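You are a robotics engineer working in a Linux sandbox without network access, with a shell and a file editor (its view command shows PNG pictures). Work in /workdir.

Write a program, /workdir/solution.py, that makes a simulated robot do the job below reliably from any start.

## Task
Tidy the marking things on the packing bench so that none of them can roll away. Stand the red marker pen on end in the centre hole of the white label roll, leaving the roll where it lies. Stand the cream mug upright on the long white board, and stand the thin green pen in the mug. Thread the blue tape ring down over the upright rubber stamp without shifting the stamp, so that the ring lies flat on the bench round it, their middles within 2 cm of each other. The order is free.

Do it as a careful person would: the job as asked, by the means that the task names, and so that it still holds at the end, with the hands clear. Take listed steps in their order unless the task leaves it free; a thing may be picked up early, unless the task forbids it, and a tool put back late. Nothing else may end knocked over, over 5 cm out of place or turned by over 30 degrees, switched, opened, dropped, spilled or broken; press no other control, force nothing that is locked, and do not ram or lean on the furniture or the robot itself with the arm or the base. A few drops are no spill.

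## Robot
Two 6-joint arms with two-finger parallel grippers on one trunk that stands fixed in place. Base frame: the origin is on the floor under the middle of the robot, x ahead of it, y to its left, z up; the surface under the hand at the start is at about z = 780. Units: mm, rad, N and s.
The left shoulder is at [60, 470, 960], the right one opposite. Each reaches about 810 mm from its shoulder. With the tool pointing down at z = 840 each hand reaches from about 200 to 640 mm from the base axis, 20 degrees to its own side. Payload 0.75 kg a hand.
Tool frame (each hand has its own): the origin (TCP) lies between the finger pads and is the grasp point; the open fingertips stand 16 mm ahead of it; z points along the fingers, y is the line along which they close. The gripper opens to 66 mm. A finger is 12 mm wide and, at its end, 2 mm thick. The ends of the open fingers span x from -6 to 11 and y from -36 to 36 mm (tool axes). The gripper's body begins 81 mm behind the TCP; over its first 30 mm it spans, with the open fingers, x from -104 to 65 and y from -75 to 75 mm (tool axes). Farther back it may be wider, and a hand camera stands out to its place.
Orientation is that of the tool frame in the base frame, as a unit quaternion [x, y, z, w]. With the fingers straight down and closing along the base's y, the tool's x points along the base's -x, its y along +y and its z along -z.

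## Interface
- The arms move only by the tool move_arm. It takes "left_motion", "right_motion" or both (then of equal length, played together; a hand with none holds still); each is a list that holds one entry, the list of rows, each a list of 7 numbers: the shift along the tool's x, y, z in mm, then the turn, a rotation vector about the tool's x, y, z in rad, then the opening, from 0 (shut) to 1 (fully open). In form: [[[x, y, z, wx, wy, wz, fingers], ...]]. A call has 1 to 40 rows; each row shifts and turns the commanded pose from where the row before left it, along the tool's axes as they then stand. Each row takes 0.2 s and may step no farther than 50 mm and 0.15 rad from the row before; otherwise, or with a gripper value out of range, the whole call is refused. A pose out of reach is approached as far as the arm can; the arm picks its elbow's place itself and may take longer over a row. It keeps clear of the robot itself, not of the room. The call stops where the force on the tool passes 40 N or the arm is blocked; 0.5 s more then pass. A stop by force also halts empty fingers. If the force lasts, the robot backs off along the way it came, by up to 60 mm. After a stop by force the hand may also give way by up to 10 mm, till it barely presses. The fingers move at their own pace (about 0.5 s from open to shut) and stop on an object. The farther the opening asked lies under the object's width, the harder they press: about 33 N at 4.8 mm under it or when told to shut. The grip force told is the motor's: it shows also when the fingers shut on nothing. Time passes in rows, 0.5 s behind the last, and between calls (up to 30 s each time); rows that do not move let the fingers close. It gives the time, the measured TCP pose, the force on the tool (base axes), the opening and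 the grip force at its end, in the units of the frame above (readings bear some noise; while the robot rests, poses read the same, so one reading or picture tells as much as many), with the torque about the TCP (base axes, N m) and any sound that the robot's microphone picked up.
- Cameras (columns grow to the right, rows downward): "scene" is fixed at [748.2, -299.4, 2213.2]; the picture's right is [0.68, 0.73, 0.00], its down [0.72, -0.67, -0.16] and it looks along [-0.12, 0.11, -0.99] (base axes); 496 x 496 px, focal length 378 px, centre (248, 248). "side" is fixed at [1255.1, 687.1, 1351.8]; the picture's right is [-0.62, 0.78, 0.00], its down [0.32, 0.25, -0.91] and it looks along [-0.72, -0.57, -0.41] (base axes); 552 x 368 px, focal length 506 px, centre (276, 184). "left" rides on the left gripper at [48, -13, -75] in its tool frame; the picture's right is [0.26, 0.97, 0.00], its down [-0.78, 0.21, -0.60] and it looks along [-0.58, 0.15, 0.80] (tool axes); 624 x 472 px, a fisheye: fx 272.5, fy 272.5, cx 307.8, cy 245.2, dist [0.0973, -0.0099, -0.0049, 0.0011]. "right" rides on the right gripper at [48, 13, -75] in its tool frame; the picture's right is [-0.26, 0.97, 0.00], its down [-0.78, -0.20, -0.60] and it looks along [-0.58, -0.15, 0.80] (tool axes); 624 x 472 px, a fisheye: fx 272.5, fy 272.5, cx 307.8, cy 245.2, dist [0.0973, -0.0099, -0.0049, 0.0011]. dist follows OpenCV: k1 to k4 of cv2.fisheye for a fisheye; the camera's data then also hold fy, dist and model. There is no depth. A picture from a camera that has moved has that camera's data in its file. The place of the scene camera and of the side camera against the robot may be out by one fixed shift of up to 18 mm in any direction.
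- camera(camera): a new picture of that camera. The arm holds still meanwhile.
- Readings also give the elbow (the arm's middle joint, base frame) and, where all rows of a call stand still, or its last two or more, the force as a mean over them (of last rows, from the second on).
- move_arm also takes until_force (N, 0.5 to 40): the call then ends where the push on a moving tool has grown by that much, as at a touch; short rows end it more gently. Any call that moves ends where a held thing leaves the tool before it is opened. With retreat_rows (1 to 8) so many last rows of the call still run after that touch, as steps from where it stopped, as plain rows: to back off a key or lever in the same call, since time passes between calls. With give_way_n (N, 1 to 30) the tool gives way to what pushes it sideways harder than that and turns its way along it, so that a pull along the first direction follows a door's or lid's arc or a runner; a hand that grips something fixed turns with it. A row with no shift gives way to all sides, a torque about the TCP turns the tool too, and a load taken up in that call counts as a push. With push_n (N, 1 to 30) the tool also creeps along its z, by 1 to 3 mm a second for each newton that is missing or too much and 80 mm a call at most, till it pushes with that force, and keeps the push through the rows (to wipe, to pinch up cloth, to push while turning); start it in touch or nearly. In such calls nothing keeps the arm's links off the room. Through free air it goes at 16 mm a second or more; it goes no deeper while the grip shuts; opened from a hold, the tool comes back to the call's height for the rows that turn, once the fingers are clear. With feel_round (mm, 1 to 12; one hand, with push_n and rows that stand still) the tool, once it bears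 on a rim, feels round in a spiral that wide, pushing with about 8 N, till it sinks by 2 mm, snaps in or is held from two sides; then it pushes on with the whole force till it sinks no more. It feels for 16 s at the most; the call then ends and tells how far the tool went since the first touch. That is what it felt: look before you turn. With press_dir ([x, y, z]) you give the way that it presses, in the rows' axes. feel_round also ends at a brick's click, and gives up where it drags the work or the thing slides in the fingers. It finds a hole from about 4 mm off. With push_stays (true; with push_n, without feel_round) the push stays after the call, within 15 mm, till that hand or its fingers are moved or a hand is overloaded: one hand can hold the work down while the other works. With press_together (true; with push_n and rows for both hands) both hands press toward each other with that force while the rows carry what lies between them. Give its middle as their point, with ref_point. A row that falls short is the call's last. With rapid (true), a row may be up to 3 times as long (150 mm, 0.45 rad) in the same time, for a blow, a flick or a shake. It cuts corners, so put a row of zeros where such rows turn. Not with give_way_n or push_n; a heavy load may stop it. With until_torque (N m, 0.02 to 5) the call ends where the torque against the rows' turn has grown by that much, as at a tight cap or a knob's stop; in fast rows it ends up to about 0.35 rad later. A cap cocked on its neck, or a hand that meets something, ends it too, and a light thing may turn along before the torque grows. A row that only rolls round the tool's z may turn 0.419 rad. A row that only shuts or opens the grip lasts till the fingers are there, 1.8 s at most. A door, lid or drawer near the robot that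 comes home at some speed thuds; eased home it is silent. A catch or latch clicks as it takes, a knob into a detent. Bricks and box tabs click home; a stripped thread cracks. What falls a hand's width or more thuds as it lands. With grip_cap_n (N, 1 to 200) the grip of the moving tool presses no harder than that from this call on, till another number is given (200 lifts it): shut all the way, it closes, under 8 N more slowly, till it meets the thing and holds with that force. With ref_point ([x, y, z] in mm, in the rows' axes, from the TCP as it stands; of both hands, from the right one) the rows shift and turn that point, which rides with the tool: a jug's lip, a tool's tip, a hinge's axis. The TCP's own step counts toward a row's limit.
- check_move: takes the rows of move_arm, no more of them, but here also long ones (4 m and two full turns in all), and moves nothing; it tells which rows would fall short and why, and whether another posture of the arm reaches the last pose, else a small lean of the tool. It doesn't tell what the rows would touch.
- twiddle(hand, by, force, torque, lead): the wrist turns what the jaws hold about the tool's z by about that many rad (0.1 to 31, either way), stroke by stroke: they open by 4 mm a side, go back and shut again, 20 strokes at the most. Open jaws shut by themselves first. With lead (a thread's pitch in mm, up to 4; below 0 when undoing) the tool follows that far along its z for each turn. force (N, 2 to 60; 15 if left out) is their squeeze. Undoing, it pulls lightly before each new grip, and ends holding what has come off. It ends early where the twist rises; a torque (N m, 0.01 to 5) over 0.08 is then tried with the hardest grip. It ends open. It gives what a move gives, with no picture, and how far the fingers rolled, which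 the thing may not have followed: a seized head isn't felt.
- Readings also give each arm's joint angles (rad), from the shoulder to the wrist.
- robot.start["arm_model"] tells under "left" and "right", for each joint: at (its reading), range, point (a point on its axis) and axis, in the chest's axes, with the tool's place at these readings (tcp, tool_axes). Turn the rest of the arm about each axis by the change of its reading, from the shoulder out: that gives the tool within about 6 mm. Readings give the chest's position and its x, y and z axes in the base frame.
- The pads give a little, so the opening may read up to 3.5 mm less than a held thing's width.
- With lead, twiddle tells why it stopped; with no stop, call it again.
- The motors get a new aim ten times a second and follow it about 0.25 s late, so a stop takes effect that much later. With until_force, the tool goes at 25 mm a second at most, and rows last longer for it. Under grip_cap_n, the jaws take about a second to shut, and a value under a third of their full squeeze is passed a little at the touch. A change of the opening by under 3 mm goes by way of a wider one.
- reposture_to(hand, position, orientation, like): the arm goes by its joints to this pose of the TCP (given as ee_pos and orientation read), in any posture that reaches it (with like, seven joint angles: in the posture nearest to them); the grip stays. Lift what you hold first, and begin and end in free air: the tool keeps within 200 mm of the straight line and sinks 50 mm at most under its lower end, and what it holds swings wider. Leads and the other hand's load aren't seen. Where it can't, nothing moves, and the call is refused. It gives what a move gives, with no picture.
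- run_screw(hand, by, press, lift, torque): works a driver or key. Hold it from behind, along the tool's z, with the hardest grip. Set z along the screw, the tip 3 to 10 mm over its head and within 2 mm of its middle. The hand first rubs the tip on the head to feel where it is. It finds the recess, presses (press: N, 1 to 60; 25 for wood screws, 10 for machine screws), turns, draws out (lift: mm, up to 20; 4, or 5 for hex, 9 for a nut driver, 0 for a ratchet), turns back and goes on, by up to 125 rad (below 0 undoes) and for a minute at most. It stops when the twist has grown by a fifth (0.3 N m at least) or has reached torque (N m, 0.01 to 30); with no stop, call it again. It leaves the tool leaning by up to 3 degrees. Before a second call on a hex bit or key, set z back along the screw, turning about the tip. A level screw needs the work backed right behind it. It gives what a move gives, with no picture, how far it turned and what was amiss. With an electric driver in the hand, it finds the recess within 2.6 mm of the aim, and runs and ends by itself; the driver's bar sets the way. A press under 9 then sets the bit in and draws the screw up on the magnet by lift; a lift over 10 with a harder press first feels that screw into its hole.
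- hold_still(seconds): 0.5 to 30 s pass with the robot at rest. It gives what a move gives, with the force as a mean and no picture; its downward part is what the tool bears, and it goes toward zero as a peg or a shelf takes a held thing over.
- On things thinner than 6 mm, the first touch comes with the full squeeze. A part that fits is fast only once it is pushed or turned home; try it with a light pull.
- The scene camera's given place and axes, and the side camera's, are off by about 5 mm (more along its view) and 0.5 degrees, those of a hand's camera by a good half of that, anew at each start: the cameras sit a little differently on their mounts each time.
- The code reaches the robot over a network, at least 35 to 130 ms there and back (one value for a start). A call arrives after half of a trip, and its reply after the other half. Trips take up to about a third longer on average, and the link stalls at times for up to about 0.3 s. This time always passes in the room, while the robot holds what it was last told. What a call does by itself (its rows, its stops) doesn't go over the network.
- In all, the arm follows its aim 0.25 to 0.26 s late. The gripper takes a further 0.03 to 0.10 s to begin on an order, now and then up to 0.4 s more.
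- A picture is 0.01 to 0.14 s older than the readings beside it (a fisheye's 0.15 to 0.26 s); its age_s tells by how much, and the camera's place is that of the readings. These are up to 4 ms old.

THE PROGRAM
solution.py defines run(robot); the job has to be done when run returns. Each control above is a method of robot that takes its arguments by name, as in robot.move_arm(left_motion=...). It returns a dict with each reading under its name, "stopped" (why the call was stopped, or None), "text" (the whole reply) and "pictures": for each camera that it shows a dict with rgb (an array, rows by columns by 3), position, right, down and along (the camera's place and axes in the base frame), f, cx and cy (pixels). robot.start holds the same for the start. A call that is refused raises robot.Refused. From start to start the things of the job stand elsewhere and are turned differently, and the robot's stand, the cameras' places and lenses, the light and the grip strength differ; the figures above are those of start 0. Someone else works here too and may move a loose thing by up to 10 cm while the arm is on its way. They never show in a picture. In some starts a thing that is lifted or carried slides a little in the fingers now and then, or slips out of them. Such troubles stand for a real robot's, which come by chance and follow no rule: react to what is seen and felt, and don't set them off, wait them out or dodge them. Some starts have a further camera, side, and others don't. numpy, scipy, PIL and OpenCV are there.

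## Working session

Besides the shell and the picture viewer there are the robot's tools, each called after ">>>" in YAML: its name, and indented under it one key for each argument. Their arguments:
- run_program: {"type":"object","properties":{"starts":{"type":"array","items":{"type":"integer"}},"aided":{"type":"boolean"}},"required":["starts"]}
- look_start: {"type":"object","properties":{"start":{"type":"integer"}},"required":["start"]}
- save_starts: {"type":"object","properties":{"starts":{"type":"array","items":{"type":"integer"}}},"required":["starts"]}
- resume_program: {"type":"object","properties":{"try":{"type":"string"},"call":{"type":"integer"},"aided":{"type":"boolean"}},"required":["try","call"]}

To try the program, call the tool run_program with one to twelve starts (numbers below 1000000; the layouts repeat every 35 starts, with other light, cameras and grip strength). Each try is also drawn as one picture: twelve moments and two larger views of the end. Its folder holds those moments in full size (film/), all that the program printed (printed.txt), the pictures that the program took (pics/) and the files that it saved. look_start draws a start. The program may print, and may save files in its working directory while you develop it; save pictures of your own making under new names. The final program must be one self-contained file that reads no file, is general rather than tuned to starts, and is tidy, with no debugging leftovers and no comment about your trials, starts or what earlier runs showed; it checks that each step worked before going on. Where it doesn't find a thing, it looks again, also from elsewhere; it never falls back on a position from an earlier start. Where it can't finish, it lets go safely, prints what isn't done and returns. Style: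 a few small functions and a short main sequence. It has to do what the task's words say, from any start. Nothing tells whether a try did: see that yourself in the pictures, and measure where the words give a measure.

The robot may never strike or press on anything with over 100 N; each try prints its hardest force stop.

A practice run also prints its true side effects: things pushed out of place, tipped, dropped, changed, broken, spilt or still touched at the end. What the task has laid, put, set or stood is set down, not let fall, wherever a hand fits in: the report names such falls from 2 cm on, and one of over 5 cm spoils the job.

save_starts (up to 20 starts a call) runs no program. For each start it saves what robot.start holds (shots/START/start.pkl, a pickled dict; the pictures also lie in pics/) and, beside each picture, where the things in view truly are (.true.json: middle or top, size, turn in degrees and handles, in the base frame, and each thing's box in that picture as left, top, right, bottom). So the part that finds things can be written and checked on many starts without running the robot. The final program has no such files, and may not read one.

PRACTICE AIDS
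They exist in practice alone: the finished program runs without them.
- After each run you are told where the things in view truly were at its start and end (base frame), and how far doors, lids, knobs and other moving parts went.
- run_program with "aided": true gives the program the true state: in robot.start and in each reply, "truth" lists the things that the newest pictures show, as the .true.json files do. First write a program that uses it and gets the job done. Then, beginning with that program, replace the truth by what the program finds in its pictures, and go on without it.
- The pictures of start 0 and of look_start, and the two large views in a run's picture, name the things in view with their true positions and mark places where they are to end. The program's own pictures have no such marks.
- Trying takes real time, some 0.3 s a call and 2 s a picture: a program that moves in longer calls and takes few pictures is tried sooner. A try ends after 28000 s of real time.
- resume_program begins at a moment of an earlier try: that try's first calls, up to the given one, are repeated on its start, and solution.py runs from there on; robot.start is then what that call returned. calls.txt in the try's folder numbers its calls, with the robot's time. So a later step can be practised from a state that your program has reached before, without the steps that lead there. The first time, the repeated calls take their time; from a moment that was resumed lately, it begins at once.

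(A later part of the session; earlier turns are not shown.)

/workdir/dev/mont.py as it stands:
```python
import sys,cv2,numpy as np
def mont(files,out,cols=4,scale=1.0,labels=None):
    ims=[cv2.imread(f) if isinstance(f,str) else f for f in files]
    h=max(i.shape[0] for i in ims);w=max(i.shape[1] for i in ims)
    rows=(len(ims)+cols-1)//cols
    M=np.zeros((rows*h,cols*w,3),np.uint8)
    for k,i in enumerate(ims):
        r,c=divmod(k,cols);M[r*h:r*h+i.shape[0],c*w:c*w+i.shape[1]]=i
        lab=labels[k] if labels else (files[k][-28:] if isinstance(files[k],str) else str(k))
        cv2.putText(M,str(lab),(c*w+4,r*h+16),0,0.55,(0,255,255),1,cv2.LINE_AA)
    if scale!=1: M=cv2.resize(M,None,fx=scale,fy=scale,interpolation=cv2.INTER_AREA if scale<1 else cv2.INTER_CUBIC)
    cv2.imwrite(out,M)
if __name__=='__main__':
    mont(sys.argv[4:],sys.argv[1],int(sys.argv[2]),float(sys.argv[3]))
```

```bash
cd /workdir; cat src/h_work.py; cat dev/tail.py
```

```text
# ---------------------------------------------------------------- the job

Job = namedtuple("Job", "words grips goal")
JOBS = {
    "mug": Job("stand the mug on the board", rim_grips(), on_board()),
    "pen": Job("stand the pen in the mug", rod_grips(5, 5.5, {-45: 0.55, -37: 0.5, 37: 0, 45: 0.05}), in_mug()),
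    "tape": Job("thread the tape ring over the stamp", inside_grips(), centred("stamp", 0, (105, 90, 27, 8))),
    "marker": Job("stand the marker in the roll", rod_grips(8.7, 7.5, {-10: 0.15, 5: 0, 16: 0.1, 35: 4}), centred("roll", 67.5, (65, 50, 30))),
}


def best_plan(cell, name, pose, goal):
    plans = [choose(arm, pose, JOBS[name].grips, goal, cell.map.resting(name)) for arm in cell.arms.values()]
    return min(plans, key=lambda plan: plan.cost)


def stopover(cell, name):
    """Places on the bench, rated also by how well a thing can be taken on from there to its goal."""
    bench = on_bench(name, cell.map.resting(name))
    some = np.argsort(bench.costs, kind="stable")[:250:5]
    onward = [best_plan(cell, name, pose, JOBS[name].goal).cost for pose in bench.poses[some]]
    return bench._replace(poses=bench.poses[some], costs=bench.costs[some] + onward)


def prepare(cell, name):
    """See a thing from close by and plan its way: to its goal, or to a place where it can be gripped anew."""
    cell.locate(JOBS[name].goal.target)
    for _ in range(3):
        cell.locate(name)
        expected = cell.map.pose(name)[:2, 3]
        if name not in cell.inspect(name, FROM_ABOVE, name):
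            cell.map.forget(name)
        elif norm(cell.map.pose(name)[:2, 3] - expected) < 30:
            break
    cell.locate(name)
    goal = JOBS[name].goal
    plan = best_plan(cell, name, cell.map.pose(name), goal)
    if plan.grip is None:
        goal = stopover(cell, name)
        plan = best_plan(cell, name, cell.map.pose(name), goal)
    if plan.grip is None:
        cell.map.forget(JOBS[name].goal.target)
        raise Trouble(f"neither arm has a way to move the {name}")
    return plan, goal


def approach(cell, name, plan):
    """Bring the fingers to a thing, looking on the way; False if it is no longer where it was."""
    planned = cell.map.pose(name) @ plan.grip
    cell.use(plan.hand)
    cell.arm.opening = JOBS[name].grips.approach
    cell.travel(raised(planned, 35) @ frame(-50 * Z))
    for leeway, within in ((25, 8), (10, 2.5)):
        if name not in cell.look() or apart(cell.map.pose(name) @ plan.grip, planned) > leeway:
            cell.move(raised(planned, 70))
            return False
        planned = cell.map.pose(name) @ plan.grip
        cell.settle(raised(planned, 32), within)
    cell.move(planned)
    if cell.tool[2, 3] > max(planned[2, 3] + 3, BENCH_Z + 20):
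        cell.move(raised(cell.tool, (planned - cell.tool)[2, 3]))
    cell.look()
    return True


def is_held(cell, name):
    least, most = JOBS[name].grips.widths
    return name in cell.map.holder and least < cell.arm.width < most


def pick(cell, name):
    """Grip a thing and lift it a little; returns the goal that it was gripped for."""
    for _ in range(4):
        plan, goal = prepare(cell, name)
        if approach(cell, name, plan):
            break
    else:
        raise Trouble(f"the {name} is never where it was seen")
    cell.arm.grip(JOBS[name].grips.hold)
    cell.map.assume(name, cell.map.pose(name), IN_HAND, cell.hand)
    cell.gripped = cell.in_hand(name)
    if is_held(cell, name):
        cell.rise(28)
        cell.look()
    if not is_held(cell, name):
        raise Trouble(f"the {name} is not in the hand")
    return goal


def lower(cell, name, goal, spot):
    """Carry the held thing over a spot and lower it in stages; False if it catches on something on the way down."""
    def tool_at(height):
        pose = cell.map.resting().get(goal.target, frame()) @ spot
        inwards = unit((cell.arm.shoulder - pose[:3, 3]) * [1, 1, 0])
        return frame(height * Z + max(height, 0) * goal.glide * inwards) @ pose @ inv(cell.in_hand(name, goal.slack))

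    top, *stages = goal.stages
    cell.travel(tool_at(top))
    seen = cell.look() | {None}
    if goal.target not in seen and goal.leeway > 4:
        seen = cell.look(camera="scene")
    if goal.target not in seen:
        if goal.target not in cell.inspect(goal.target, None, goal.target):
            cell.map.forget(goal.target)
            raise Trouble(f"the {goal.target} is not where it was seen")
        cell.travel(tool_at(top))
    for height in (*stages, -1.5 - goal.leeway / 2):
        cell.move(tool_at(height), 0.3)
        cell.look()
        if not is_held(cell, name):
            raise Trouble(f"the {name} has slipped out")
        if (cell.tool - tool_at(max(height, 0)))[2, 3] > 6 + goal.leeway and height < top - 20:
            cell.rise(top - height)
            return False
        if height > 20:
            cell.settle(tool_at(height), goal.leeway)
    return True


def let_go(cell, name):
    """Open the fingers and take the hand away upwards."""
    if is_held(cell, name):
        cell.map.assume(name, cell.map.pose(name), IN_HAND)
    else:
        cell.map.drop(name)
    cell.arm.grip(JOBS[name].grips.release)
    cell.rise(np.clip(BENCH_Z + 165 - cell.tool[2, 3], 45, 100))


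def place(cell, name, goal):
    """Set the held thing down at a goal."""
    for _ in range(4):
        grips = JOBS[name].grips._replace(tools=[inv(cell.in_hand(name, goal.slack))], costs=[0])
        plan = choose(cell.arm, None, grips, goal, cell.map.resting())
        if plan.spot is not None and lower(cell, name, goal, plan.spot):
            return let_go(cell, name)
    raise Trouble(f"the {name} does not go down at its place")


def empty_hand(cell, name):
    """Lay what the hand still holds on a free place of the bench or, failing that, straight down."""
    if is_held(cell, name):
        try:
            cell.rise(40)
            return place(cell, name, on_bench(name, cell.map.resting()))
        except Trouble:
            if is_held(cell, name):
                drops = np.arange(0, 400, 2)
                gaps = clearance(apply(raised(cell.map.pose(name), -drops), hull(name)), cell.map.resting())
                cell.arm.drive([cell.joints(raised(cell.tool, -drops[np.argmax(gaps < 0)]))], 0.3)
    if name in cell.map.holder:
        let_go(cell, name)
    elif clearance(apply(cell.tool, cell.load()), cell.map.resting()) < 10:
        cell.rise(50)


def pen_shows_in_mug(cell):
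    """Whether there is something green in the mug's mouth in the latest picture."""
    mouth = np.vstack([circle(radius, 95, 4 * radius) for radius in range(2, 32, 2)])
    pose = inv(cell.map.camera(cell.view)) @ cell.map.pose("mug")
    red, green, _ = sample(cell.view.rgb, cell.view.project(apply(pose, mouth))).T
    greenness = (green - red) / (green + 20)
    return np.mean(greenness > np.median(greenness) + 0.12) > 0.006


def is_done(cell, name):
    """Look whether a thing that was last known near its goal now rests there; if it is not seen, it is forgotten."""
    goal = JOBS[name].goal
    if name not in cell.map.anchors or goal.target not in cell.map.anchors:
        return False
    spots = cell.map.pose(goal.target) @ goal.poses
    spot = spots[norm((spots - cell.map.pose(name)) * [30, 30, 30, 1], axis=(1, 2)).argmin()]
    if norm((spot - cell.map.pose(name))[:2, 3]) > 45:
        return False
    for lean, errors in ((FROM_ASIDE, AT_GOAL), (2 * FROM_ASIDE, SLID)):
        cell.map.assume(name, spot, errors)
        seen = cell.inspect(name, lean)
        if name == "pen" and "mug" in seen and pen_shows_in_mug(cell):
            return True
        if name != "pen" and name in seen:
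            misses = (cell.map.pose(goal.target) @ goal.poses - cell.map.pose(name))[:, :3]
            return np.min(norm(misses[..., 3] / [16, 16, 6], axis=1) + norm(misses[..., 2], axis=1)) < 1
    cell.map.forget(name)
    return False


def attempt(cell, name):
    """Move a thing once; returns whether it is at its goal afterwards."""
    for step in (lambda: place(cell, name, pick(cell, name)), lambda: empty_hand(cell, name), lambda: is_done(cell, name)):
        try:
            if step():
                return True
        except (Trouble, cell.robot.Refused) as trouble:
            print(f"While trying to {JOBS[name].words}: {trouble}")
    return False


def run(robot):
    cell, undone = Cell(robot), list(JOBS)
    for name in 2 * list(JOBS):
        ready = name in undone and JOBS[name].goal.target not in undone
        if ready and any(attempt(cell, name) for _ in range(3)):
            undone.remove(name)
    for name in undone:
        print(f"Not done: {JOBS[name].words}")
    with suppress(Trouble):
        cell.park(cell.hand)


# ---- development logging
import pickle as _pk, time as _tm, traceback as _tb, types as _ty
np.set_printoptions(precision=2,suppress=True,linewidth=200)
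_TN={'tape':'masking tape','roll':'large label roll','stamp':'rubber stamp','marker':'marker pen','mug':'mug','board':'stop board','pen':'pen'}
_L={'n':0,'truth':None,'looks':[],'call':0,'q':[]}
_log=open('log.txt','w');_print=print
def print(*a):
    _print(*a,file=_log,flush=True)
    t=' '.join(map(str,a))
    if not t.startswith(('#','PLAN','  ','DONE')) or 'sound' in t: _print(f"#{_L['call']}",t.split(': the force on')[0][-110:])
class _Proxy:
    def __init__(s,r): s.r=r;s.start=r.start;s.Refused=r.Refused;_L['truth']=r.start.get('truth')
    def __getattr__(s,k):
        def f(**a):
            try: r=getattr(s.r,k)(**a)
            except s.Refused as e: print('REFUSED',k,e);raise
            _L['call']+=1
            if k=='camera': _L['truth']=r.get('truth')
            else:
                h=a.get('hand') or ('left' if 'left_motion' in a else 'right')
                who='/'.join(f.name for f in _tb.extract_stack()[-9:-1] if f.name not in('run','follow','g','drive','send','by_rows'))
                print(f"#{_L['call']} t={r['time_s']} {h[0]} {who} n={len(a.get(h+'_motion',[[]])[0])} p={r[h+'_ee_pos']} F={r[h+'_contact_force']} w={r[h+'_grip_width']} gf={r[h+'_grasp_force']}",r['stopped'] or '',[l for l in r['text'].split('\n') if 'sound' in l or 'short' in l] or '')
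            return r
        return f
def _err(M,n):
    P=M.pose(n);t=[t for t in _L['truth'] or [] if t['name']==_TN[n]]
    c=apply(P,{'mug':[18.5,0,47.5],'tape':[0,0,12.5],'roll':[0,0,21],'stamp':[0,0,39],'board':[0,0,8]}.get(n,[0,0,0]))[0]
    tl=np.degrees(np.arccos(np.clip(P[2,2],-1,1)))
    return (f"{np.round(c-t[0]['centre'],1)} tilt {tl:.0f}/{t[0].get('tilt')}" if t else f"at {c.round(1)} tilt {tl:.0f}")
_study=Cell.study;_fit=View.fit;_upd=Map.update
def _u(s,view,name,fit):
    _L['q'].append((name,round(float(fit.quality),2)));return _upd(s,view,name,fit)
Map.update=_u
def _s(s,view,sought):
    M=s.map;t=_tm.process_time();_L['q']=[]
    snap=dict(call=_L['call'],camera=view.camera,picture=view.picture,sought=list(sought),truth=_L['truth'],map=copy.deepcopy({k:v for k,v in vars(M).items() if k!='arms'}),arms={h:copy.deepcopy({k:v for k,v in vars(a).items() if k!='robot'}) for h,a in s.arms.items()})
    seen=_study(s,view,sought);snap['seen']=seen;_L['looks'].append(snap);q=dict(_L['q'])
    print(f"#{_L['call']} LOOK{len(_L['looks'])-1} {view.camera} {list(sought)} {_tm.process_time()-t:.1f}s fing={q.get(None)} | "+' | '.join(f"{n}{'*' if n in M.holder else ''} q{q.get(n)} {_err(M,n)}" for n in SHAPES if n in seen),'MISSED',[n for n in [*sought,*M.holder] if n not in seen] or '')
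    return seen
Cell.study=_s
_choose=choose
def _ln(T): return round(np.degrees(np.arccos(min(1,-T[2,2])))*np.sign(T[2,0]))
def choose(arm,pose,grips,goal,things):
    t=_tm.process_time();p=_choose(arm,pose,grips,goal,things)
    if p.grip is None: print('PLAN none',arm.hand,goal.target,f'{_tm.process_time()-t:.1f}s');return p
    T=arm.pose if pose is None else pose@p.grip;G=things.get(goal.target,frame())@p.spot@p.grip
    print('PLAN',arm.hand,goal.target,round(p.cost,2),'lean',_ln(T),inverse(arm.shoulder,T),'grip',p.grip[:3,3].round(),'->',G[:3,3].round(),_ln(G),inverse(arm.shoulder,G),f'{_tm.process_time()-t:.1f}s')
    return p
_move=Cell.move
def g(s,tool,*a,**k):
    r=_move(s,tool,*a,**k);T=s.tool
    print('     miss',(T-tool)[:3,3].round(1),(step_between(tool,T)[3:]*1e3).round(),'offs',(s.arm.offset*1e3).round(),'q',s.arm.q);return r
Cell.move=g
_prep=prepare
def prepare(c,n):
    _L['picks']=_L.get('picks','')+' '+n;return _prep(c,n)
_done=is_done
def is_done(c,n):
    r=_done(c,n);print('DONE?',n,r);return r
_run=run
def run(robot):
    try: _run(_Proxy(robot));_print('picks',_L.get('picks'))
    finally: _pk.dump(_L['looks'],open('looks.pkl','wb'))
```

```bash
cd /workdir; cat dev/log.py; cat dev/rl.py; cat dev/t_merit.py; cat dev/t_held.py; cat dev/ed.py
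```

```text
"""log.py RUN [from to]: compact log showing only the things of the current job"""
import sys,re
L=open(f'/workdir/runs/{sys.argv[1]}/log.txt').read().split('\n')
a,b=(int(sys.argv[2]),int(sys.argv[3])) if len(sys.argv)>2 else (0,9999)
pair={'board':'mug','mug':'pen','stamp':'tape','roll':'marker'};cur=['mug','board'];n=0;out=[]
for l in L:
    m=re.match(r'#(\d+)',l)
    if m: n=int(m[1])
    m=re.search(r"LOOK\d+ \w+ \['(\w+)'\]",l)
    if m and '*' not in l:
        for t,o in pair.items():
            if o==m[1]: cur=[o,t]
    if not a<=n<=b: continue
    if 'LOOK' in l:
        l,ms=l.split('MISSED');p=l.split(' | ');l=re.sub(r' [\d.]+s fing=',' f',p[0])+' '+'|'.join(x for x in p[1:] if x.split(' ')[0].strip('*') in cur)+('MISSED'+ms if ms.strip() else '')
    l=l.replace('<lambda>/','').replace('<genexpr>/','').replace('attempt/','').replace('is_done/','').replace('inspect/look_at/','insp/')
    l=re.sub(r'(p|F)=\[([^\]]*)\]',lambda m:m[1]+str([round(float(x)) for x in m[2].split(',')]).replace(' ',''),l)
    l=re.sub(r' gf=\S+| t=\S+| n=\d+','',l);l=re.sub(r' +',' ',l).replace('[ ','[').replace(' ]',']')
    l=re.sub(r'stopped \(\w+ hand.*passed its limit.*','STOP',l);l=re.sub(r'stopped in row (\d+).*passed its limit.*',r'STOP@\1',l)
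    if l.startswith(' miss'): out[-1]+=l.split(']')[0]+']'
    else: out.append(l)
print('\n'.join(out))
"""rl.py RUN i j k ... : replay looks offline and draw them"""
from lib import *
def load(run):
    return pickle.load(open(glob.glob(f'/workdir/runs/{run}')[0]+'/looks.pkl','rb'))
def cell_of(s):
    s=copy.deepcopy(s);c=Cell.__new__(Cell);c.arms={}
    for h,d in s['arms'].items():
        a=Arm.__new__(Arm);vars(a).update(d);c.arms[h]=a
    c.map=Map(c.arms);c.map.merits=dict.fromkeys(SHAPES,0);vars(c.map).update(s['map'])
    return c,View(s['camera'],s['picture'])
def terr(M,n,truth):
    P=M.pose(n);t=[t for t in truth or [] if t['name']==TN[n]]
    c=apply(P,{'mug':[18.5,0,47.5],'tape':[0,0,12.5],'roll':[0,0,21],'stamp':[0,0,39],'board':[0,0,8]}.get(n,[0,0,0]))[0]
    return np.round(c-t[0]['centre'],1) if t else None
if __name__=='__main__':
    ims=[];labs=[]
    for a in sys.argv[1:]:
        if '_' in a: L=load(a);continue
        s=L[int(a)];c,v=cell_of(s);seen=c.study(v,s['sought'])
        print(a,s['call'],s['camera'],s['sought'],'was',s['seen'],'now',{n:terr(c.map,n,s['truth']) for n in seen})
        ims.append(draw(c.map,v));labs.append(f"{a} {' '.join(seen)}")
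    mont(ims,'/workdir/view/a.png',min(3,len(ims)),1 if len(ims)>2 else 1.5,labs)
from lib import *
from summ import truth
_f=Map.find
def f(M,v,n):
    o=[]
    for pose in v.search(n,M.camera(v)):
        t=copy.copy(M);t.state,t.covariance,t.anchors=M.state.copy(),M.covariance.copy(),dict(M.anchors)
        t.assume(n,pose,ANYWHERE);fit=t.fit(v,n)
        if fit.good and v.merit(n,fit)>.12 and TN[n] in T:
            P=M.camera(v)@fit.pose;p,y=truthxy(T[TN[n]]);o.append((norm(P[:2,3]-p)<40,v.merit(n,fit)))
    g=max([m for k,m in o if k],default=0);b=max([m for k,m in o if not k],default=0)
    R[n].append(f'{g*100:.0f}'+(f'!{b*100:.0f}' if b else ''))
    return _f(M,v,n)
Map.find=f
for s in map(int,sys.argv[1:]):
    T=truth(s);R={n:[] for n in SHAPES};c=Cell(FakeRobot(s))
    print(s,' '.join(f"{err(c.map,n,T)} [{' '.join(R[n])}]" for n in SHAPES),flush=True)
from rl import *
for r in sys.argv[1:]:
    o=[]
    for i,s in enumerate(load(r)):
        for n in s['map']['holder']:
            if s['camera']=='scene': continue
            c,v=cell_of(s);M=c.map;h=M.holder[n];A=inv(M.tool(h))@M.pose(n);seen=c.study(v,[]);B=inv(M.tool(h))@M.pose(n)
            d=step_between(inv(A),inv(B));e=terr(M,n,s['truth'])
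            o.append(f"{n[:3] if n!=globals().get('last') else ''}{norm(d[:3]):.0f}"+('' if n in seen else '!')+(f'[{i}:z{e[2]:.0f}]' if e is not None and abs(e[2])>7 else ''));last=n
    print(r,' '.join(o),flush=True)
def sub(f,a,b,n=1):
    f='/workdir/src/'+[x for x in __import__('os').listdir('/workdir/src') if x.startswith(f+'_')][0]
    s=open(f).read();assert s.count(a)>=1,(f,a);open(f,'w').write(s.replace(a,b) if n==0 else s.replace(a,b,n))
```

```bash
cd /workdir; grep -n "LOOK1[3-9]\|LOOK2[0-1]\|PLAN\| pick\| lower" runs/026_start50/log.txt | cut -c1-260 | sed -n 1,60p
```

```text
7:PLAN left board 1.13 lean -30 [-0.29  0.49  1.61  0.52  1.26 -2.11] grip [ 6. 35. 89.] -> [663. 287. 885.] -30 [-0.38  0.78  1.03  0.36  0.91 -0.76] 0.8s
8:PLAN none right board 0.0s
11:#6 t=41.6 l pick/approach/settle/move n=6 p=[485.7, 437.7, 905.3] F=[3.5, -2.6, 6.2] w=36.0 gf=0.0  
14:#8 t=43.4 l pick/approach/settle/move n=4 p=[486.0, 439.7, 901.9] F=[-11.6, 3.3, 0.2] w=36.0 gf=0.0  
23:PLAN left board 0.44 lean -30 [-0.31  0.44  1.62  0.52  1.3  -2.1 ] grip [ 5. 33. 91.] -> [660. 286. 887.] -30 [-0.39  0.77  1.06  0.37  0.9  -0.76] 0.0s
37:PLAN left mug 1.99 lean -15 [-1.19  0.74  1.37  0.17  0.81 -0.61] grip [-11.   0. -38.] -> [659. 258. 915.] 71 [-0.08  0.81  1.26 -1.48  0.98 -1.17] 1.2s
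38:PLAN none right mug 0.2s
41:#26 t=75.4 l pick/approach/settle/move n=6 p=[284.8, -31.5, 828.4] F=[-7.3, 17.4, 2.7] w=33.6 gf=0.0  
43:#27 LOOK13 left [] 0.4s fing=1.0 | tape q1.0 [4.7 1.3 0.5] tilt 0/0 | roll q1.0 [ 1.5  1.5 -0.1] tilt 0/0 | stamp q0.96 [ 3.9  1.4 -0. ] tilt 0/0 | pen q0.93 [ 2.9  1.4 -0.2] tilt 90/0 MISSED 
46:#29 LOOK14 left [] 0.6s fing=1.0 | tape q1.0 [4.7 0.6 0.6] tilt 0/0 | roll q0.96 [ 1.5  1.4 -0.1] tilt 0/0 | stamp q1.0 [ 4.5  0.7 -0.1] tilt 0/0 | pen q0.75 [ 2.9  1.  -0.2] tilt 90/0 MISSED 
50:#32 LOOK15 left [] 0.8s fing=0.95 | tape q1.0 [4.5 0.8 0.6] tilt 0/0 | roll q1.0 [ 1.4  1.5 -0.1] tilt 0/0 | stamp q0.88 [ 4.4  0.8 -0.1] tilt 0/0 | mug q0.92 [0.3 4.2 1.3] tilt 1/0 | pen* q0.95 [2.9 1.3 0.8] tilt 91/21 MISSED 
51:PLAN left mug 0.35 lean -15 [-1.19  0.69  1.35  0.15  0.86 -0.6 ] grip [-10.  -1. -38.] -> [660. 257. 915.] 70 [-0.08  0.81  1.25 -1.46  0.97 -1.2 ] 0.0s
53:#34 LOOK16 left [] 0.9s fing=0.75 | tape q1.0 [4.5 0.7 0.5] tilt 0/0 | stamp q1.0 at [ 489.  -106.2  818.9] tilt 0 | mug q0.89 [-0.3  4.2  1.3] tilt 1/0 | board q1.0 [-0.   4.3 -0.9] tilt 0/0 MISSED ['pen']
56:#36 LOOK17 left [] 0.8s fing=0.75 | tape q1.0 [4.5 0.7 0.5] tilt 0/0 | stamp q1.0 at [ 488.8 -106.1  818.9] tilt 0 | mug q0.98 [-0.5  4.1  1.4] tilt 1/0 | board q1.0 [-0.2  4.2 -0.9] tilt 0/0 MISSED ['pen']
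59:#38 LOOK18 left [] 0.7s fing=0.78 | tape q1.0 [4.4 0.7 0.5] tilt 0/0 | stamp q0.96 [ 3.6  1.  -0.1] tilt 0/0 | board q1.0 [-0.4  4.4 -0.9] tilt 0/0 MISSED ['pen']
62:#40 LOOK19 left [] 0.5s fing=0.75 | tape q1.0 [4.3 0.9 0.5] tilt 0/0 | roll q1.0 [ 0.8  1.8 -0.1] tilt 0/0 | stamp q0.98 [ 3.4  1.2 -0.1] tilt 0/0 | board q1.0 [-0.7  4.8 -0.9] tilt 0/0 MISSED ['pen']
67:#44 LOOK20 left [] 0.8s fing=0.98 | mug q0.75 [-0.9  4.5  1.7] tilt 1/0 | board q0.97 [-0.8  4.7 -0.9] tilt 0/0 MISSED 
69:#46 LOOK21 left [] 0.7s fing=0.98 | mug q0.84 [-1.   4.6  1.8] tilt 1/0 | board q0.98 [-0.8  4.7 -0.9] tilt 0/0 MISSED 
75:PLAN left mug 1.81 lean -35 [-0.65  0.94  1.07  0.38  0.58 -0.62] grip [-11.   0. -43.] -> [654. 263. 920.] 56 [-0.14  0.67  1.33 -1.14  0.73 -1.55] 0.0s
76:PLAN none right mug 0.0s
79:#53 t=129.2 l pick/approach/settle/move n=6 p=[609.5, 99.8, 829.7] F=[-21.7, 15.8, 2.2] w=33.6 gf=0.1  
89:PLAN left mug 0.32 lean -36 [-0.65  0.9   1.05  0.34  0.63 -0.6 ] grip [-14.  -1. -44.] -> [653. 266. 920.] 55 [-0.14  0.67  1.34 -1.13  0.73 -1.56] 0.0s
111:PLAN none left stamp 0.0s
112:PLAN right stamp 1.46 lean 5 [0.47 0.7  1.39 0.08 1.   2.09] grip [ 2.  2. 21.] -> [ 487. -108.  801.] 5 [0.68 0.88 1.06 0.07 1.16 2.21] 1.8s
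115:#78 t=180.9 r pick/approach/settle/move n=6 p=[504.3, -229.1, 835.2] F=[5.5, 1.4, 6.2] w=30.0 gf=0.0  
125:PLAN right stamp 1.46 lean 5 [0.47 0.65 1.4  0.09 1.06 2.08] grip [ 1.  1. 20.] -> [ 486. -107.  800.] 5 [0.68 0.88 1.06 0.07 1.16 2.22] 0.0s
153:PLAN left roll 1.12 lean 15 [-0.59  0.29  2.22  0.33  0.44  2.27] grip [-7.  0. 12.] -> [430.  97. 859.] -75 [-0.41  0.83  1.51 -1.43  1.34  2.32] 0.5s
154:PLAN none right roll 0.0s
157:#106 t=232.2 l pick/approach/settle/move n=7 p=[377.6, 286.0, 826.7] F=[2.3, -1.9, 5.8] w=41.8 gf=0.1  
160:#108 t=234.0 l pick/approach/settle/move n=4 p=[378.2, 288.0, 827.7] F=[2.3, -1.7, -9.7] w=41.8 gf=0.2  
169:PLAN left roll 0.31 lean 15 [-0.59  0.21  2.19  0.26  0.51  2.34] grip [-8. -0.  9.] -> [430.  97. 856.] -74 [-0.42  0.82  1.52 -1.41  1.32  2.31] 0.0s
```

```bash
cd /workdir/dev; python3 log.py 026_start50 28 56 | cut -c1-220; timeout 200 python3 rl.py 026_start50 15 16 17 18 19 20
```

```text
#28 l pick/approach/move p[286,-33,798] F[-1,-1,9] w=33.6  miss [0.3 -0.6 1.6]
#29 LOOK14 left [] f1.0 pen q0.75 [2.9 1. -0.2] tilt 90/0 
#30 l pick/grip p[286,-33,798] F[-2,4,7] w=11.5 
#31 l pick/rise/move p[286,-34,825] F[0,4,-9] w=11.5  miss [0.2 -0.1 -1.7]
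#32 LOOK15 left [] f0.95 mug q0.92 [0.3 4.2 1.3] tilt 1/0|pen* q0.95 [2.9 1.3 0.8] tilt 91/21 
PLAN left mug 0.35 lean -15 [-1.19 0.69 1.35 0.15 0.86 -0.6] grip [-10. -1. -38.] -> [660. 257. 915.] 70 [-0.08 0.81 1.25 -1.46 0.97 -1.2] 0.0s
#33 l place/lower/travel p[660,251,1037] F[1,0,3] w=11.0 
#34 LOOK16 left [] f0.75 mug q0.89 [-0.3 4.2 1.3] tilt 1/0MISSED ['pen']
#35 l place/lower/move p[659,256,1023] F[5,0,5] w=11.0  miss [0. 1. 1.9]
#36 LOOK17 left [] f0.75 mug q0.98 [-0.5 4.1 1.4] tilt 1/0MISSED ['pen']
#37 l place/lower/move p[658,255,965] F[4,-1,5] w=11.0  miss [-0.9 -0.7 3.3]
#38 LOOK18 left [] f0.78 MISSED ['pen']
#39 l place/lower/move p[661,255,914] F[5,-1,7] w=8.6  miss [1.6 -1.2 2.4]
#40 LOOK19 left [] f0.75 MISSED ['pen']
#41 l place/let_go/grip p[660,255,914] F[-2,2,-1] w=31.7 
#42 l place/let_go/rise/move p[661,257,956] F[-3,-1,-8] w=31.7  miss [0.2 2.2 -3.9]
#43 l insp/travel p[573,271,1113] F[-3,2,-9] w=31.7 
#44 LOOK20 left [] f0.98 mug q0.75 [-0.9 4.5 1.7] tilt 1/0
#45 l insp/travel p[545,280,1092] F[17,-7,6] w=31.7 
#46 LOOK21 left [] f0.98 mug q0.84 [-1. 4.6 1.8] tilt 1/0
DONE? pen False
#47 LOOK22 left ['pen'] f0.98 mug q0.8 [-1. 4.6 1.9] tilt 1/0|pen q0.9 [-1.2 4.5 -0.] tilt 90/18 
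#48 LOOK23 scene ['pen'] fNone mug q0.87 [-1. 4.6 1.9] tilt 1/0|pen q0.9 [-1.1 4.3 -0.] tilt 90/18 
#49 l prepare/prepare/insp/travel p[599,179,937] F[-20,8,-3] w=31.7 
#50 LOOK24 left ['pen'] f0.95 mug q0.81 [-0.7 5. 1.9] tilt 1/0|pen q0.95 [0.4 4.3 -0.1] tilt 90/18 
PLAN left mug 1.81 lean -35 [-0.65 0.94 1.07 0.38 0.58 -0.62] grip [-11. 0. -43.] -> [654. 263. 920.] 56 [-0.14 0.67 1.33 -1.14 0.73 -1.55] 0.0s
PLAN none right mug 0.0s
#51 l pick/approach/travel p[577,110,871] F[0,0,5] w=33.6 
#52 LOOK25 left [] f1.0 mug q0.89 [-0.5 5. 1.9] tilt 1/0|pen q0.96 [1.1 4.2 -0.2] tilt 90/18 
#53 l pick/approach/settle/move p[610,100,830] F[-22,16,2] w=33.6  miss [0.8 -2.2 -0.1]
#54 LOOK26 left [] f1.0 pen q0.95 [1.4 4.1 -0.3] tilt 90/18 
#55 l pick/approach/move p[609,103,800] F[5,-4,8] w=33.6  miss [-0.2 -0.1 3.]
#56 LOOK27 left [] f1.0 pen q0.85 [1.7 3.9 -0.4] tilt 90/18 
15 32 left [] was {'tape', 'roll', 'stamp', 'pen', 'mug'} now {'tape': array([4.5, 0.8, 0.6]), 'roll': array([ 1.4,  1.5, -0.1]), 'stamp': array([ 4.4,  0.8, -0.1]), 'pen': array([2.4, 1.6, 1.3]), 'mug': array([0.3, 4.2, 1.3])}
16 34 left [] was {'stamp', 'tape', 'mug', 'board'} now {'tape': array([4.5, 0.7, 0.5]), 'mug': array([-0.3,  4.2,  1.3]), 'board': array([-0. ,  4.3, -0.9]), 'stamp': None}
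17 36 left [] was {'stamp', 'tape', 'mug', 'board'} now {'tape': array([4.5, 0.7, 0.5]), 'mug': array([-0.5,  4.1,  1.4]), 'board': array([-0.2,  4.2, -0.9]), 'stamp': None}
18 38 left [] was {'stamp', 'tape', 'board'} now {'tape': array([4.4, 0.7, 0.5]), 'board': array([-0.4,  4.4, -0.9]), 'stamp': array([ 3.6,  1. , -0.1])}
19 40 left [] was {'stamp', 'tape', 'board', 'roll'} now {'tape': array([4.3, 0.9, 0.5]), 'roll': array([ 0.8,  1.8, -0.1]), 'board': array([-0.7,  4.8, -0.9]), 'stamp': array([ 3.4,  1.2, -0.1])}
20 44 left [] was {'mug', 'board'} now {'mug': array([-0.9,  4.5,  1.7]), 'board': array([-0.8,  4.7, -0.9])}
```

View /workdir/view/a.png

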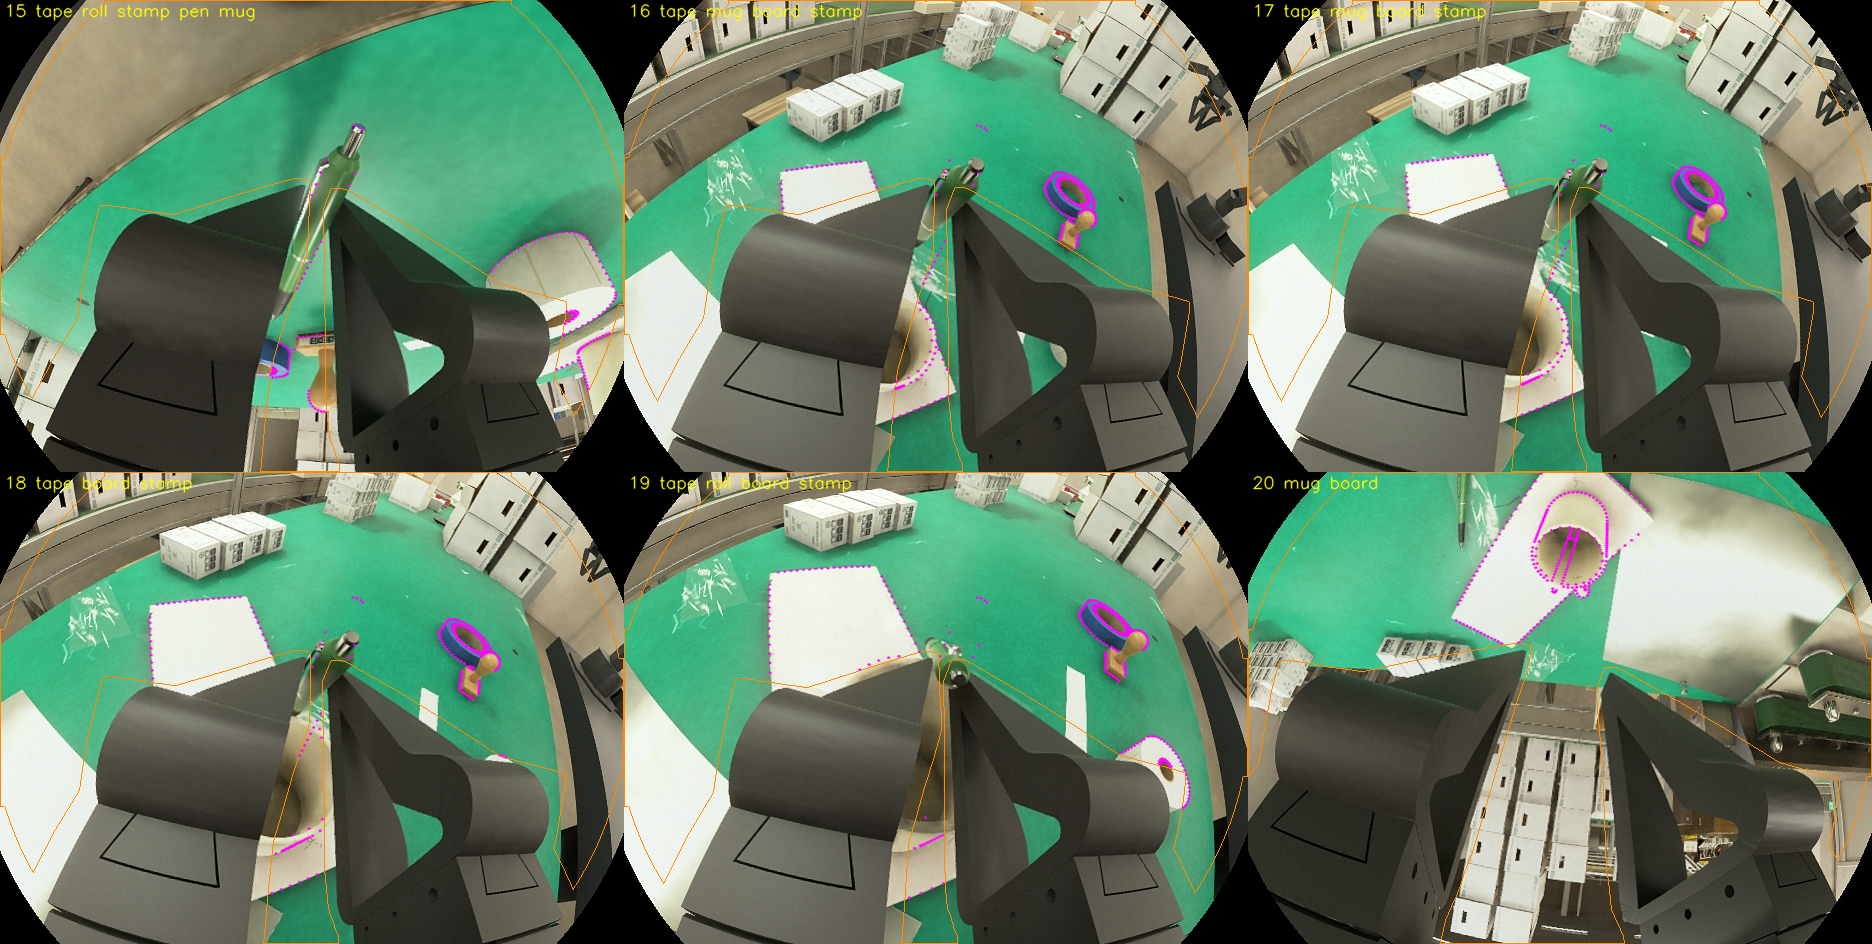

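```bash
cd /workdir/dev; ls ../runs | grep -E "^02[2-6]" | tr '\n' ' '; cat lib.py | head -40; (timeout 560 python3 t_held.py $(ls ../runs | grep -E "^024") > /tmp/h1.txt 2>&1 &) ; timeout 560 python3 t_held.py $(ls ../runs | grep -E "^026") > /tmp/h2.txt 2>&1; sleep 45; cat /tmp/h1.txt /tmp/h2.txt
```

```text
022_start15 022_start16 022_start18 022_start35 022_start36 022_start38 022_start39 022_start40 024_start36 024_start41 024_start42 024_start43 024_start44 024_start45 024_start46 024_start47 024_start48 024_start49 025_start44 026_start44 026_start50 026_start51 026_start52 026_start53 026_start54 026_start72 026_start79 import os;os.environ["OPENBLAS_NUM_THREADS"]="1"
import glob,pickle,json,sys,os,time
src=''.join(open(f).read() for f in sorted(glob.glob('/workdir/src/[a-z]_*.py')))
open('/tmp/libsrc.py','w').write(src)
exec(compile(src,'/tmp/libsrc.py','exec'))
np.set_printoptions(precision=2,suppress=True,linewidth=220)
from mont import mont
TN={'tape':'masking tape','roll':'large label roll','stamp':'rubber stamp','marker':'marker pen','mug':'mug','board':'stop board','pen':'pen'}
class FakeArm:
    def __init__(s,h,st):
        s.hand=h;m=st['arm_model'][h];s.shoulder=np.array(m['point'][1])+[0,0,960];s.play=np.zeros(6)
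        s.mount=inv(frame(np.array(m['tcp'])+[0,0,960],Rotation.from_matrix(np.array(m['tool_axes']).T).as_matrix()))@View(h,st['pictures'][h]).read_pose;s.q=None
    def see(s,v,w=66):
        s.pose=v.read_pose@inv(s.mount);q=inverse(s.shoulder,s.pose)
        if s.q is not None: s.play=np.clip(s.play+(q-s.q)/.01,-1,1)
        s.q=q
def truthxy(t):
    p=np.array(t['centre'][:2]);a=np.radians(t['yaw'])
    if t['name']=='mug': p=p-18.5*np.array([np.cos(a),np.sin(a)])
    return p,t['yaw']
def err(M,n,T):
    if n not in M.anchors: return f'{n}:MISSING'
    if TN[n] not in T: return f'{n}:?'
    P=M.pose(n)@inv(SHAPES[n].rest);p,y=truthxy(T[TN[n]]);k=360/SHAPES[n].symmetry
    dy=(np.degrees(np.arctan2(P[1,0],P[0,0]))-y+k/2)%k-k/2
    d=P[:2,3]-p
    return f'{n}:{d[0]:.0f},{d[1]:.0f}'+(f',{dy:.0f}d' if k>10 else '')
def draw(M,v,s=1):
    im=cv2.resize(v.picture['rgb'][...,::-1].copy(),None,fx=s,fy=s,interpolation=cv2.INTER_CUBIC)
    for c in cv2.findContours(cv2.resize((v.free>.5).astype('u1'),None,fx=s,fy=s),cv2.RETR_LIST,cv2.CHAIN_APPROX_NONE)[0]: cv2.polylines(im,[c],True,(0,140,255))
    for n in M.anchors:
        T=inv(M.camera(v))@M.pose(n);rows,_=M.outline(v,n)(T)
        for p in (v.project(apply(T,rows[:,:3]))+.5)*s-.5: cv2.circle(im,(int(p[0]*16),int(p[1]*16)),12,(255,0,255),-1,cv2.LINE_AA,4)
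    return im
cv2.setNumThreads(1)
class FakeRobot:
    def __init__(s,n): s.start=pickle.load(open(f'/workdir/shots/{n}/start.pkl','rb'))
024_start36 mug1 0 0 0 pen2 1 1 3 1 tap4 0 0 0 0 0 mar1 0 0 0 0 1
024_start41 mug9 2 1 1 pen5 1 1 2 0! tap1 0 0 0 0 0 mar3 2 0 0 0
024_start42 mug1 1 0 1 pen1 2 2 1 0 tap1 0 0 0 0 0 mar2 0 0 0 0 0
024_start43 mug2 1 0 0 pen2 1 0 0 0! tap1 0 0 0 0 0 mar1 0 1 0 0 1
024_start44 mug1 1 1 1 0 0 pen5 2 1 2 0! tap1 0 0 0 0 0 mar2 0 0 0 1 0 0 0 1
024_start45 mug1 1 1 0 pen2 0 2 2 1 tap1 0 0 0 0 0 mar1 0 0 0 0 0
024_start46 mug20 2 0 0 0 pen2 0 1 0 2 1 0 2 0! tap1 0 0 0 0 0 mar2 0 0 0 1
024_start47 mug0 0 0 0 pen0![20:z25] 0! 0! 0! 0! 1 tap1 0 0 0 0 0 mar2 0 0 0 0 0
024_start48 mug2 1 0 0 pen3 2 1 2 0! tap2 0 0 0 0 0 mar3 0 0 0 2 0
024_start49 mug18 16 16 1 pen2 2 1 2 1 tap0 0 0 0 0 0 mar3 0 1 0 1
026_start44 mug2 1 0 pen4 15[16:z-8] 18 2[19:z-10] 0! tap0 0 0 0 0 0 mar2 0 0 0 1 1 1 1 1 1
026_start50 mug2 2 0 pen3 0! 0! 0! 0![19:z-20] 0! 0! 0! 0! 0! tap1 0 0 0 0 0 mar1 1 0 0 0 2
026_start51 mug2 2[8:z-8] 0[10:z-9] pen2 1 0 1 0 tap1 0 0 0 0 0 mar2 0 1 1 0 1
026_start52 mug1 1 0 pen2 1 0 0 1 tap1 0 0 0 0 0 mar3 0 0 0 2 1 0 0 0 2
026_start53 mug1 1 1 pen3 1 2 1 0! tap1 0 0 0 0 0 mar2 0 0 0 0 0
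026_start54 mug3 0 1 pen3 0 1 2 0! tap3 0 0 0 0 0 mar2 0 1 1 0 1
026_start72 mug1 3 1 0 pen4 1 1 1 0! tap0 0 0 0 0 0 mar2 3 3 1 0 0
026_start79 mug1 0 0 pen3 0 1 2 0! tap1 0 0 0 0 0 mar1 0 0 0 2 0 0 0 1 1
```

```bash
cd /workdir/dev; python3 log.py 026_start50 56 72 | cut -c1-200; python3 log.py 024_start47 30 70 | cut -c1-200;  timeout 200 python3 rl.py 026_start50 27 28 29 024_start47 19 20 24 25 26 28 >/dev/null
```

```text
#56 LOOK27 left [] f1.0 pen q0.85 [1.7 3.9 -0.4] tilt 90/18 
#57 l pick/grip p[609,102,800] F[4,-5,6] w=9.6 
#58 l pick/rise/move p[609,102,828] F[-4,2,-9] w=8.6  miss [0.9 0.6 -0.]
#59 LOOK28 left [] fNone mug q0.8 [-0.5 4.9 1.7] tilt 1/0 MISSED ['pen']
PLAN left mug 0.32 lean -36 [-0.65 0.9 1.05 0.34 0.63 -0.6] grip [-14. -1. -44.] -> [653. 266. 920.] 55 [-0.14 0.67 1.34 -1.13 0.73 -1.56] 0.0s
#60 l place/lower/travel p[654,264,1037] F[2,0,6] w=8.6 
#61 LOOK29 left [] fNone MISSED ['pen']
#62 LOOK30 scene [] fNone mug q0.84 [-0.6 5. 1.7] tilt 1/0MISSED ['pen']
#63 l place/lower/move p[654,263,1027] F[5,-1,6] w=8.6  miss [0.4 0.2 0.]
#64 LOOK31 left [] fNone MISSED ['pen']
#65 l place/lower/move p[652,263,967] F[5,-1,6] w=8.6  miss [-1.4 -0.3 0.5]
#66 LOOK32 left [] fNone MISSED ['pen']
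#67 l place/lower/move p[654,264,918] F[10,-1,6] w=8.6  miss [1.3 -0.1 0.6]
#68 LOOK33 left [] fNone mug q0.74 [-0.7 5.2 1.8] tilt 1/0MISSED ['pen']
#69 l place/let_go/grip p[654,264,918] F[0,0,0] w=31.7 
#70 l place/let_go/rise/move p[654,264,966] F[-2,0,-9] w=31.7  miss [0. 0.3 3.2]
#71 l insp/travel p[573,275,1112] F[2,0,-8] w=31.7 
#72 LOOK34 left [] f0.98 mug q0.78 [-0.7 5.2 1.9] tilt 1/0
DONE? pen True
#30 LOOK16 left ['pen'] f0.97 pen q0.91 [3.8 1.8 -0.1] tilt 90/0 
PLAN left mug 3.36 lean -20 [-1.31 1. 0.88 0.36 1.2 -1.45] grip [-11. 0. -39.] -> [602. 201. 911.] 70 [-0.16 0.82 1.25 -1.38 1.16 -1.15] 0.4s
PLAN none right mug 0.2s
#31 l pick/approach/travel p[260,-75,876] F[-5,22,-1] w=34.0 
#32 LOOK17 left [] f0.98 pen q0.92 [4.3 1. -0.2] tilt 90/0 
#33 l pick/approach/settle/move p[275,-75,830] F[0,-3,5] w=34.0  miss [-3. -0.4 2.9]
#34 LOOK18 left [] f1.0 pen q0.96 [4.6 0.8 -0.2] tilt 90/0 
#35 l pick/approach/settle/move p[278,-73,820] F[3,-14,2] w=34.0  miss [0.7 2.1 -7.4]
#36 l pick/approach/settle/move p[280,-77,831] F[-1,6,2] w=34.0  miss [2.2 -1.8 3.3]
#37 l pick/approach/settle/move p[277,-73,830] F[3,-10,5] w=34.0  miss [-0.7 1.8 0.9]
#38 l pick/approach/move p[277,-76,798] F[-2,5,7] w=34.0  miss [-0.7 -1.2 2.5]
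#39 LOOK19 left [] f1.0 pen q0.94 [5. 0.6 -0.3] tilt 90/0 
#40 l pick/grip p[277,-77,798] F[2,-14,8] w=10.8 
#41 l pick/rise/move p[278,-77,824] F[0,4,-9] w=0.0  miss [0.3 -0.4 -2.9]
#42 LOOK20 left [] fNone MISSED ['pen']
While trying to stand the pen in the mug: the pen is not in the hand
#43 l empty_hand/let_go/grip p[278,-77,825] F[3,-6,0] w=32.0 
#44 l empty_hand/let_go/rise/move p[276,-78,916] F[-2,10,-7] w=32.0  miss [-0.6 -0.2 -8.3]
DONE? pen False
#45 l prepare/prepare/insp/travel p[333,-6,968] F[14,-23,4] w=32.0 
#46 LOOK21 left ['pen'] f0.93 pen q0.93 [4.5 1. -0.] tilt 90/18 
PLAN left mug 3.79 lean -20 [-1.33 1.01 0.85 0.36 1.23 -1.47] grip [-11. 0. -47.] -> [603. 201. 919.] 70 [-0.16 0.81 1.24 -1.37 1.16 -1.18] 0.2s
PLAN none right mug 0.2s
#47 l pick/approach/travel p[251,-77,876] F[-7,32,-3] w=34.0 
#48 LOOK22 left [] f0.98 pen q0.94 [3.3 1.1 0.] tilt 90/18 
#49 l pick/approach/settle/move p[266,-78,828] F[-1,-2,5] w=34.0  miss [-1.5 -1.1 0.4]
#50 LOOK23 left [] f1.0 pen q0.94 [3.1 1. 0.] tilt 90/18 
#51 l pick/approach/move p[267,-77,798] F[0,-3,9] w=33.6  miss [0.1 0.3 2.3]
#52 LOOK24 left [] f1.0 pen q0.91 [3.5 0.8 -0.] tilt 90/18 
#53 l pick/grip p[267,-78,798] F[3,-19,10] w=8.8 
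#54 l pick/rise/move p[267,-79,821] F[0,4,-8] w=8.8  miss [0.3 -0.8 -5.6]
#55 LOOK25 left [] f0.63 MISSED ['pen']
PLAN left mug 0.33 lean -21 [-1.33 0.98 0.84 0.38 1.3 -1.44] grip [-13. -1. -48.] -> [603. 203. 919.] 70 [-0.16 0.8 1.24 -1.37 1.16 -1.17] 0.0s
#56 l place/lower/travel p[596,203,1040] F[6,0,6] w=8.8 
#57 LOOK26 left [] fNone MISSED ['pen']
#58 LOOK27 scene [] fNone mug q0.72 [7. -1.6 -2.9] tilt 0/1MISSED ['pen']
#59 l place/lower/move p[596,204,1021] F[-4,1,3] w=8.8  miss [-0.7 0.5 -1.]
#60 LOOK28 left [] fNone mug q0.87 [6.7 -2.1 -2.7] tilt 1/1MISSED ['pen']
#61 l place/lower/move p[596,202,964] F[7,0,4] w=8.8  miss [1. 0.1 0.5]
#62 LOOK29 left [] fNone MISSED ['pen']
#63 l place/lower/move p[596,200,922] F[0,1,8] w=8.8  miss [1. -0.9 6.9]
#64 LOOK30 left [] fNone pen* q0.96 [4.1 -4.7 -2.8] tilt 178/91 
#65 l place/let_go/grip p[594,201,916] F[5,0,4] w=31.6 
#66 l place/let_go/rise/move p[594,202,954] F[-2,0,-8] w=31.6  miss [-0.5 0.3 -6.5]
#67 l insp/travel p[511,220,1104] F[2,1,-7] w=31.6 
#68 LOOK31 left [] f0.98 mug q0.71 [6.9 -2. -2.] tilt 1/1
DONE? pen True
#69 l insp/use/park/travel p[263,560,1040] F[10,2,3] w=31.6 
#70 r prepare/prepare/insp/travel p[416,-345,982] F[-13,-6,-3] w=66.0 
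```

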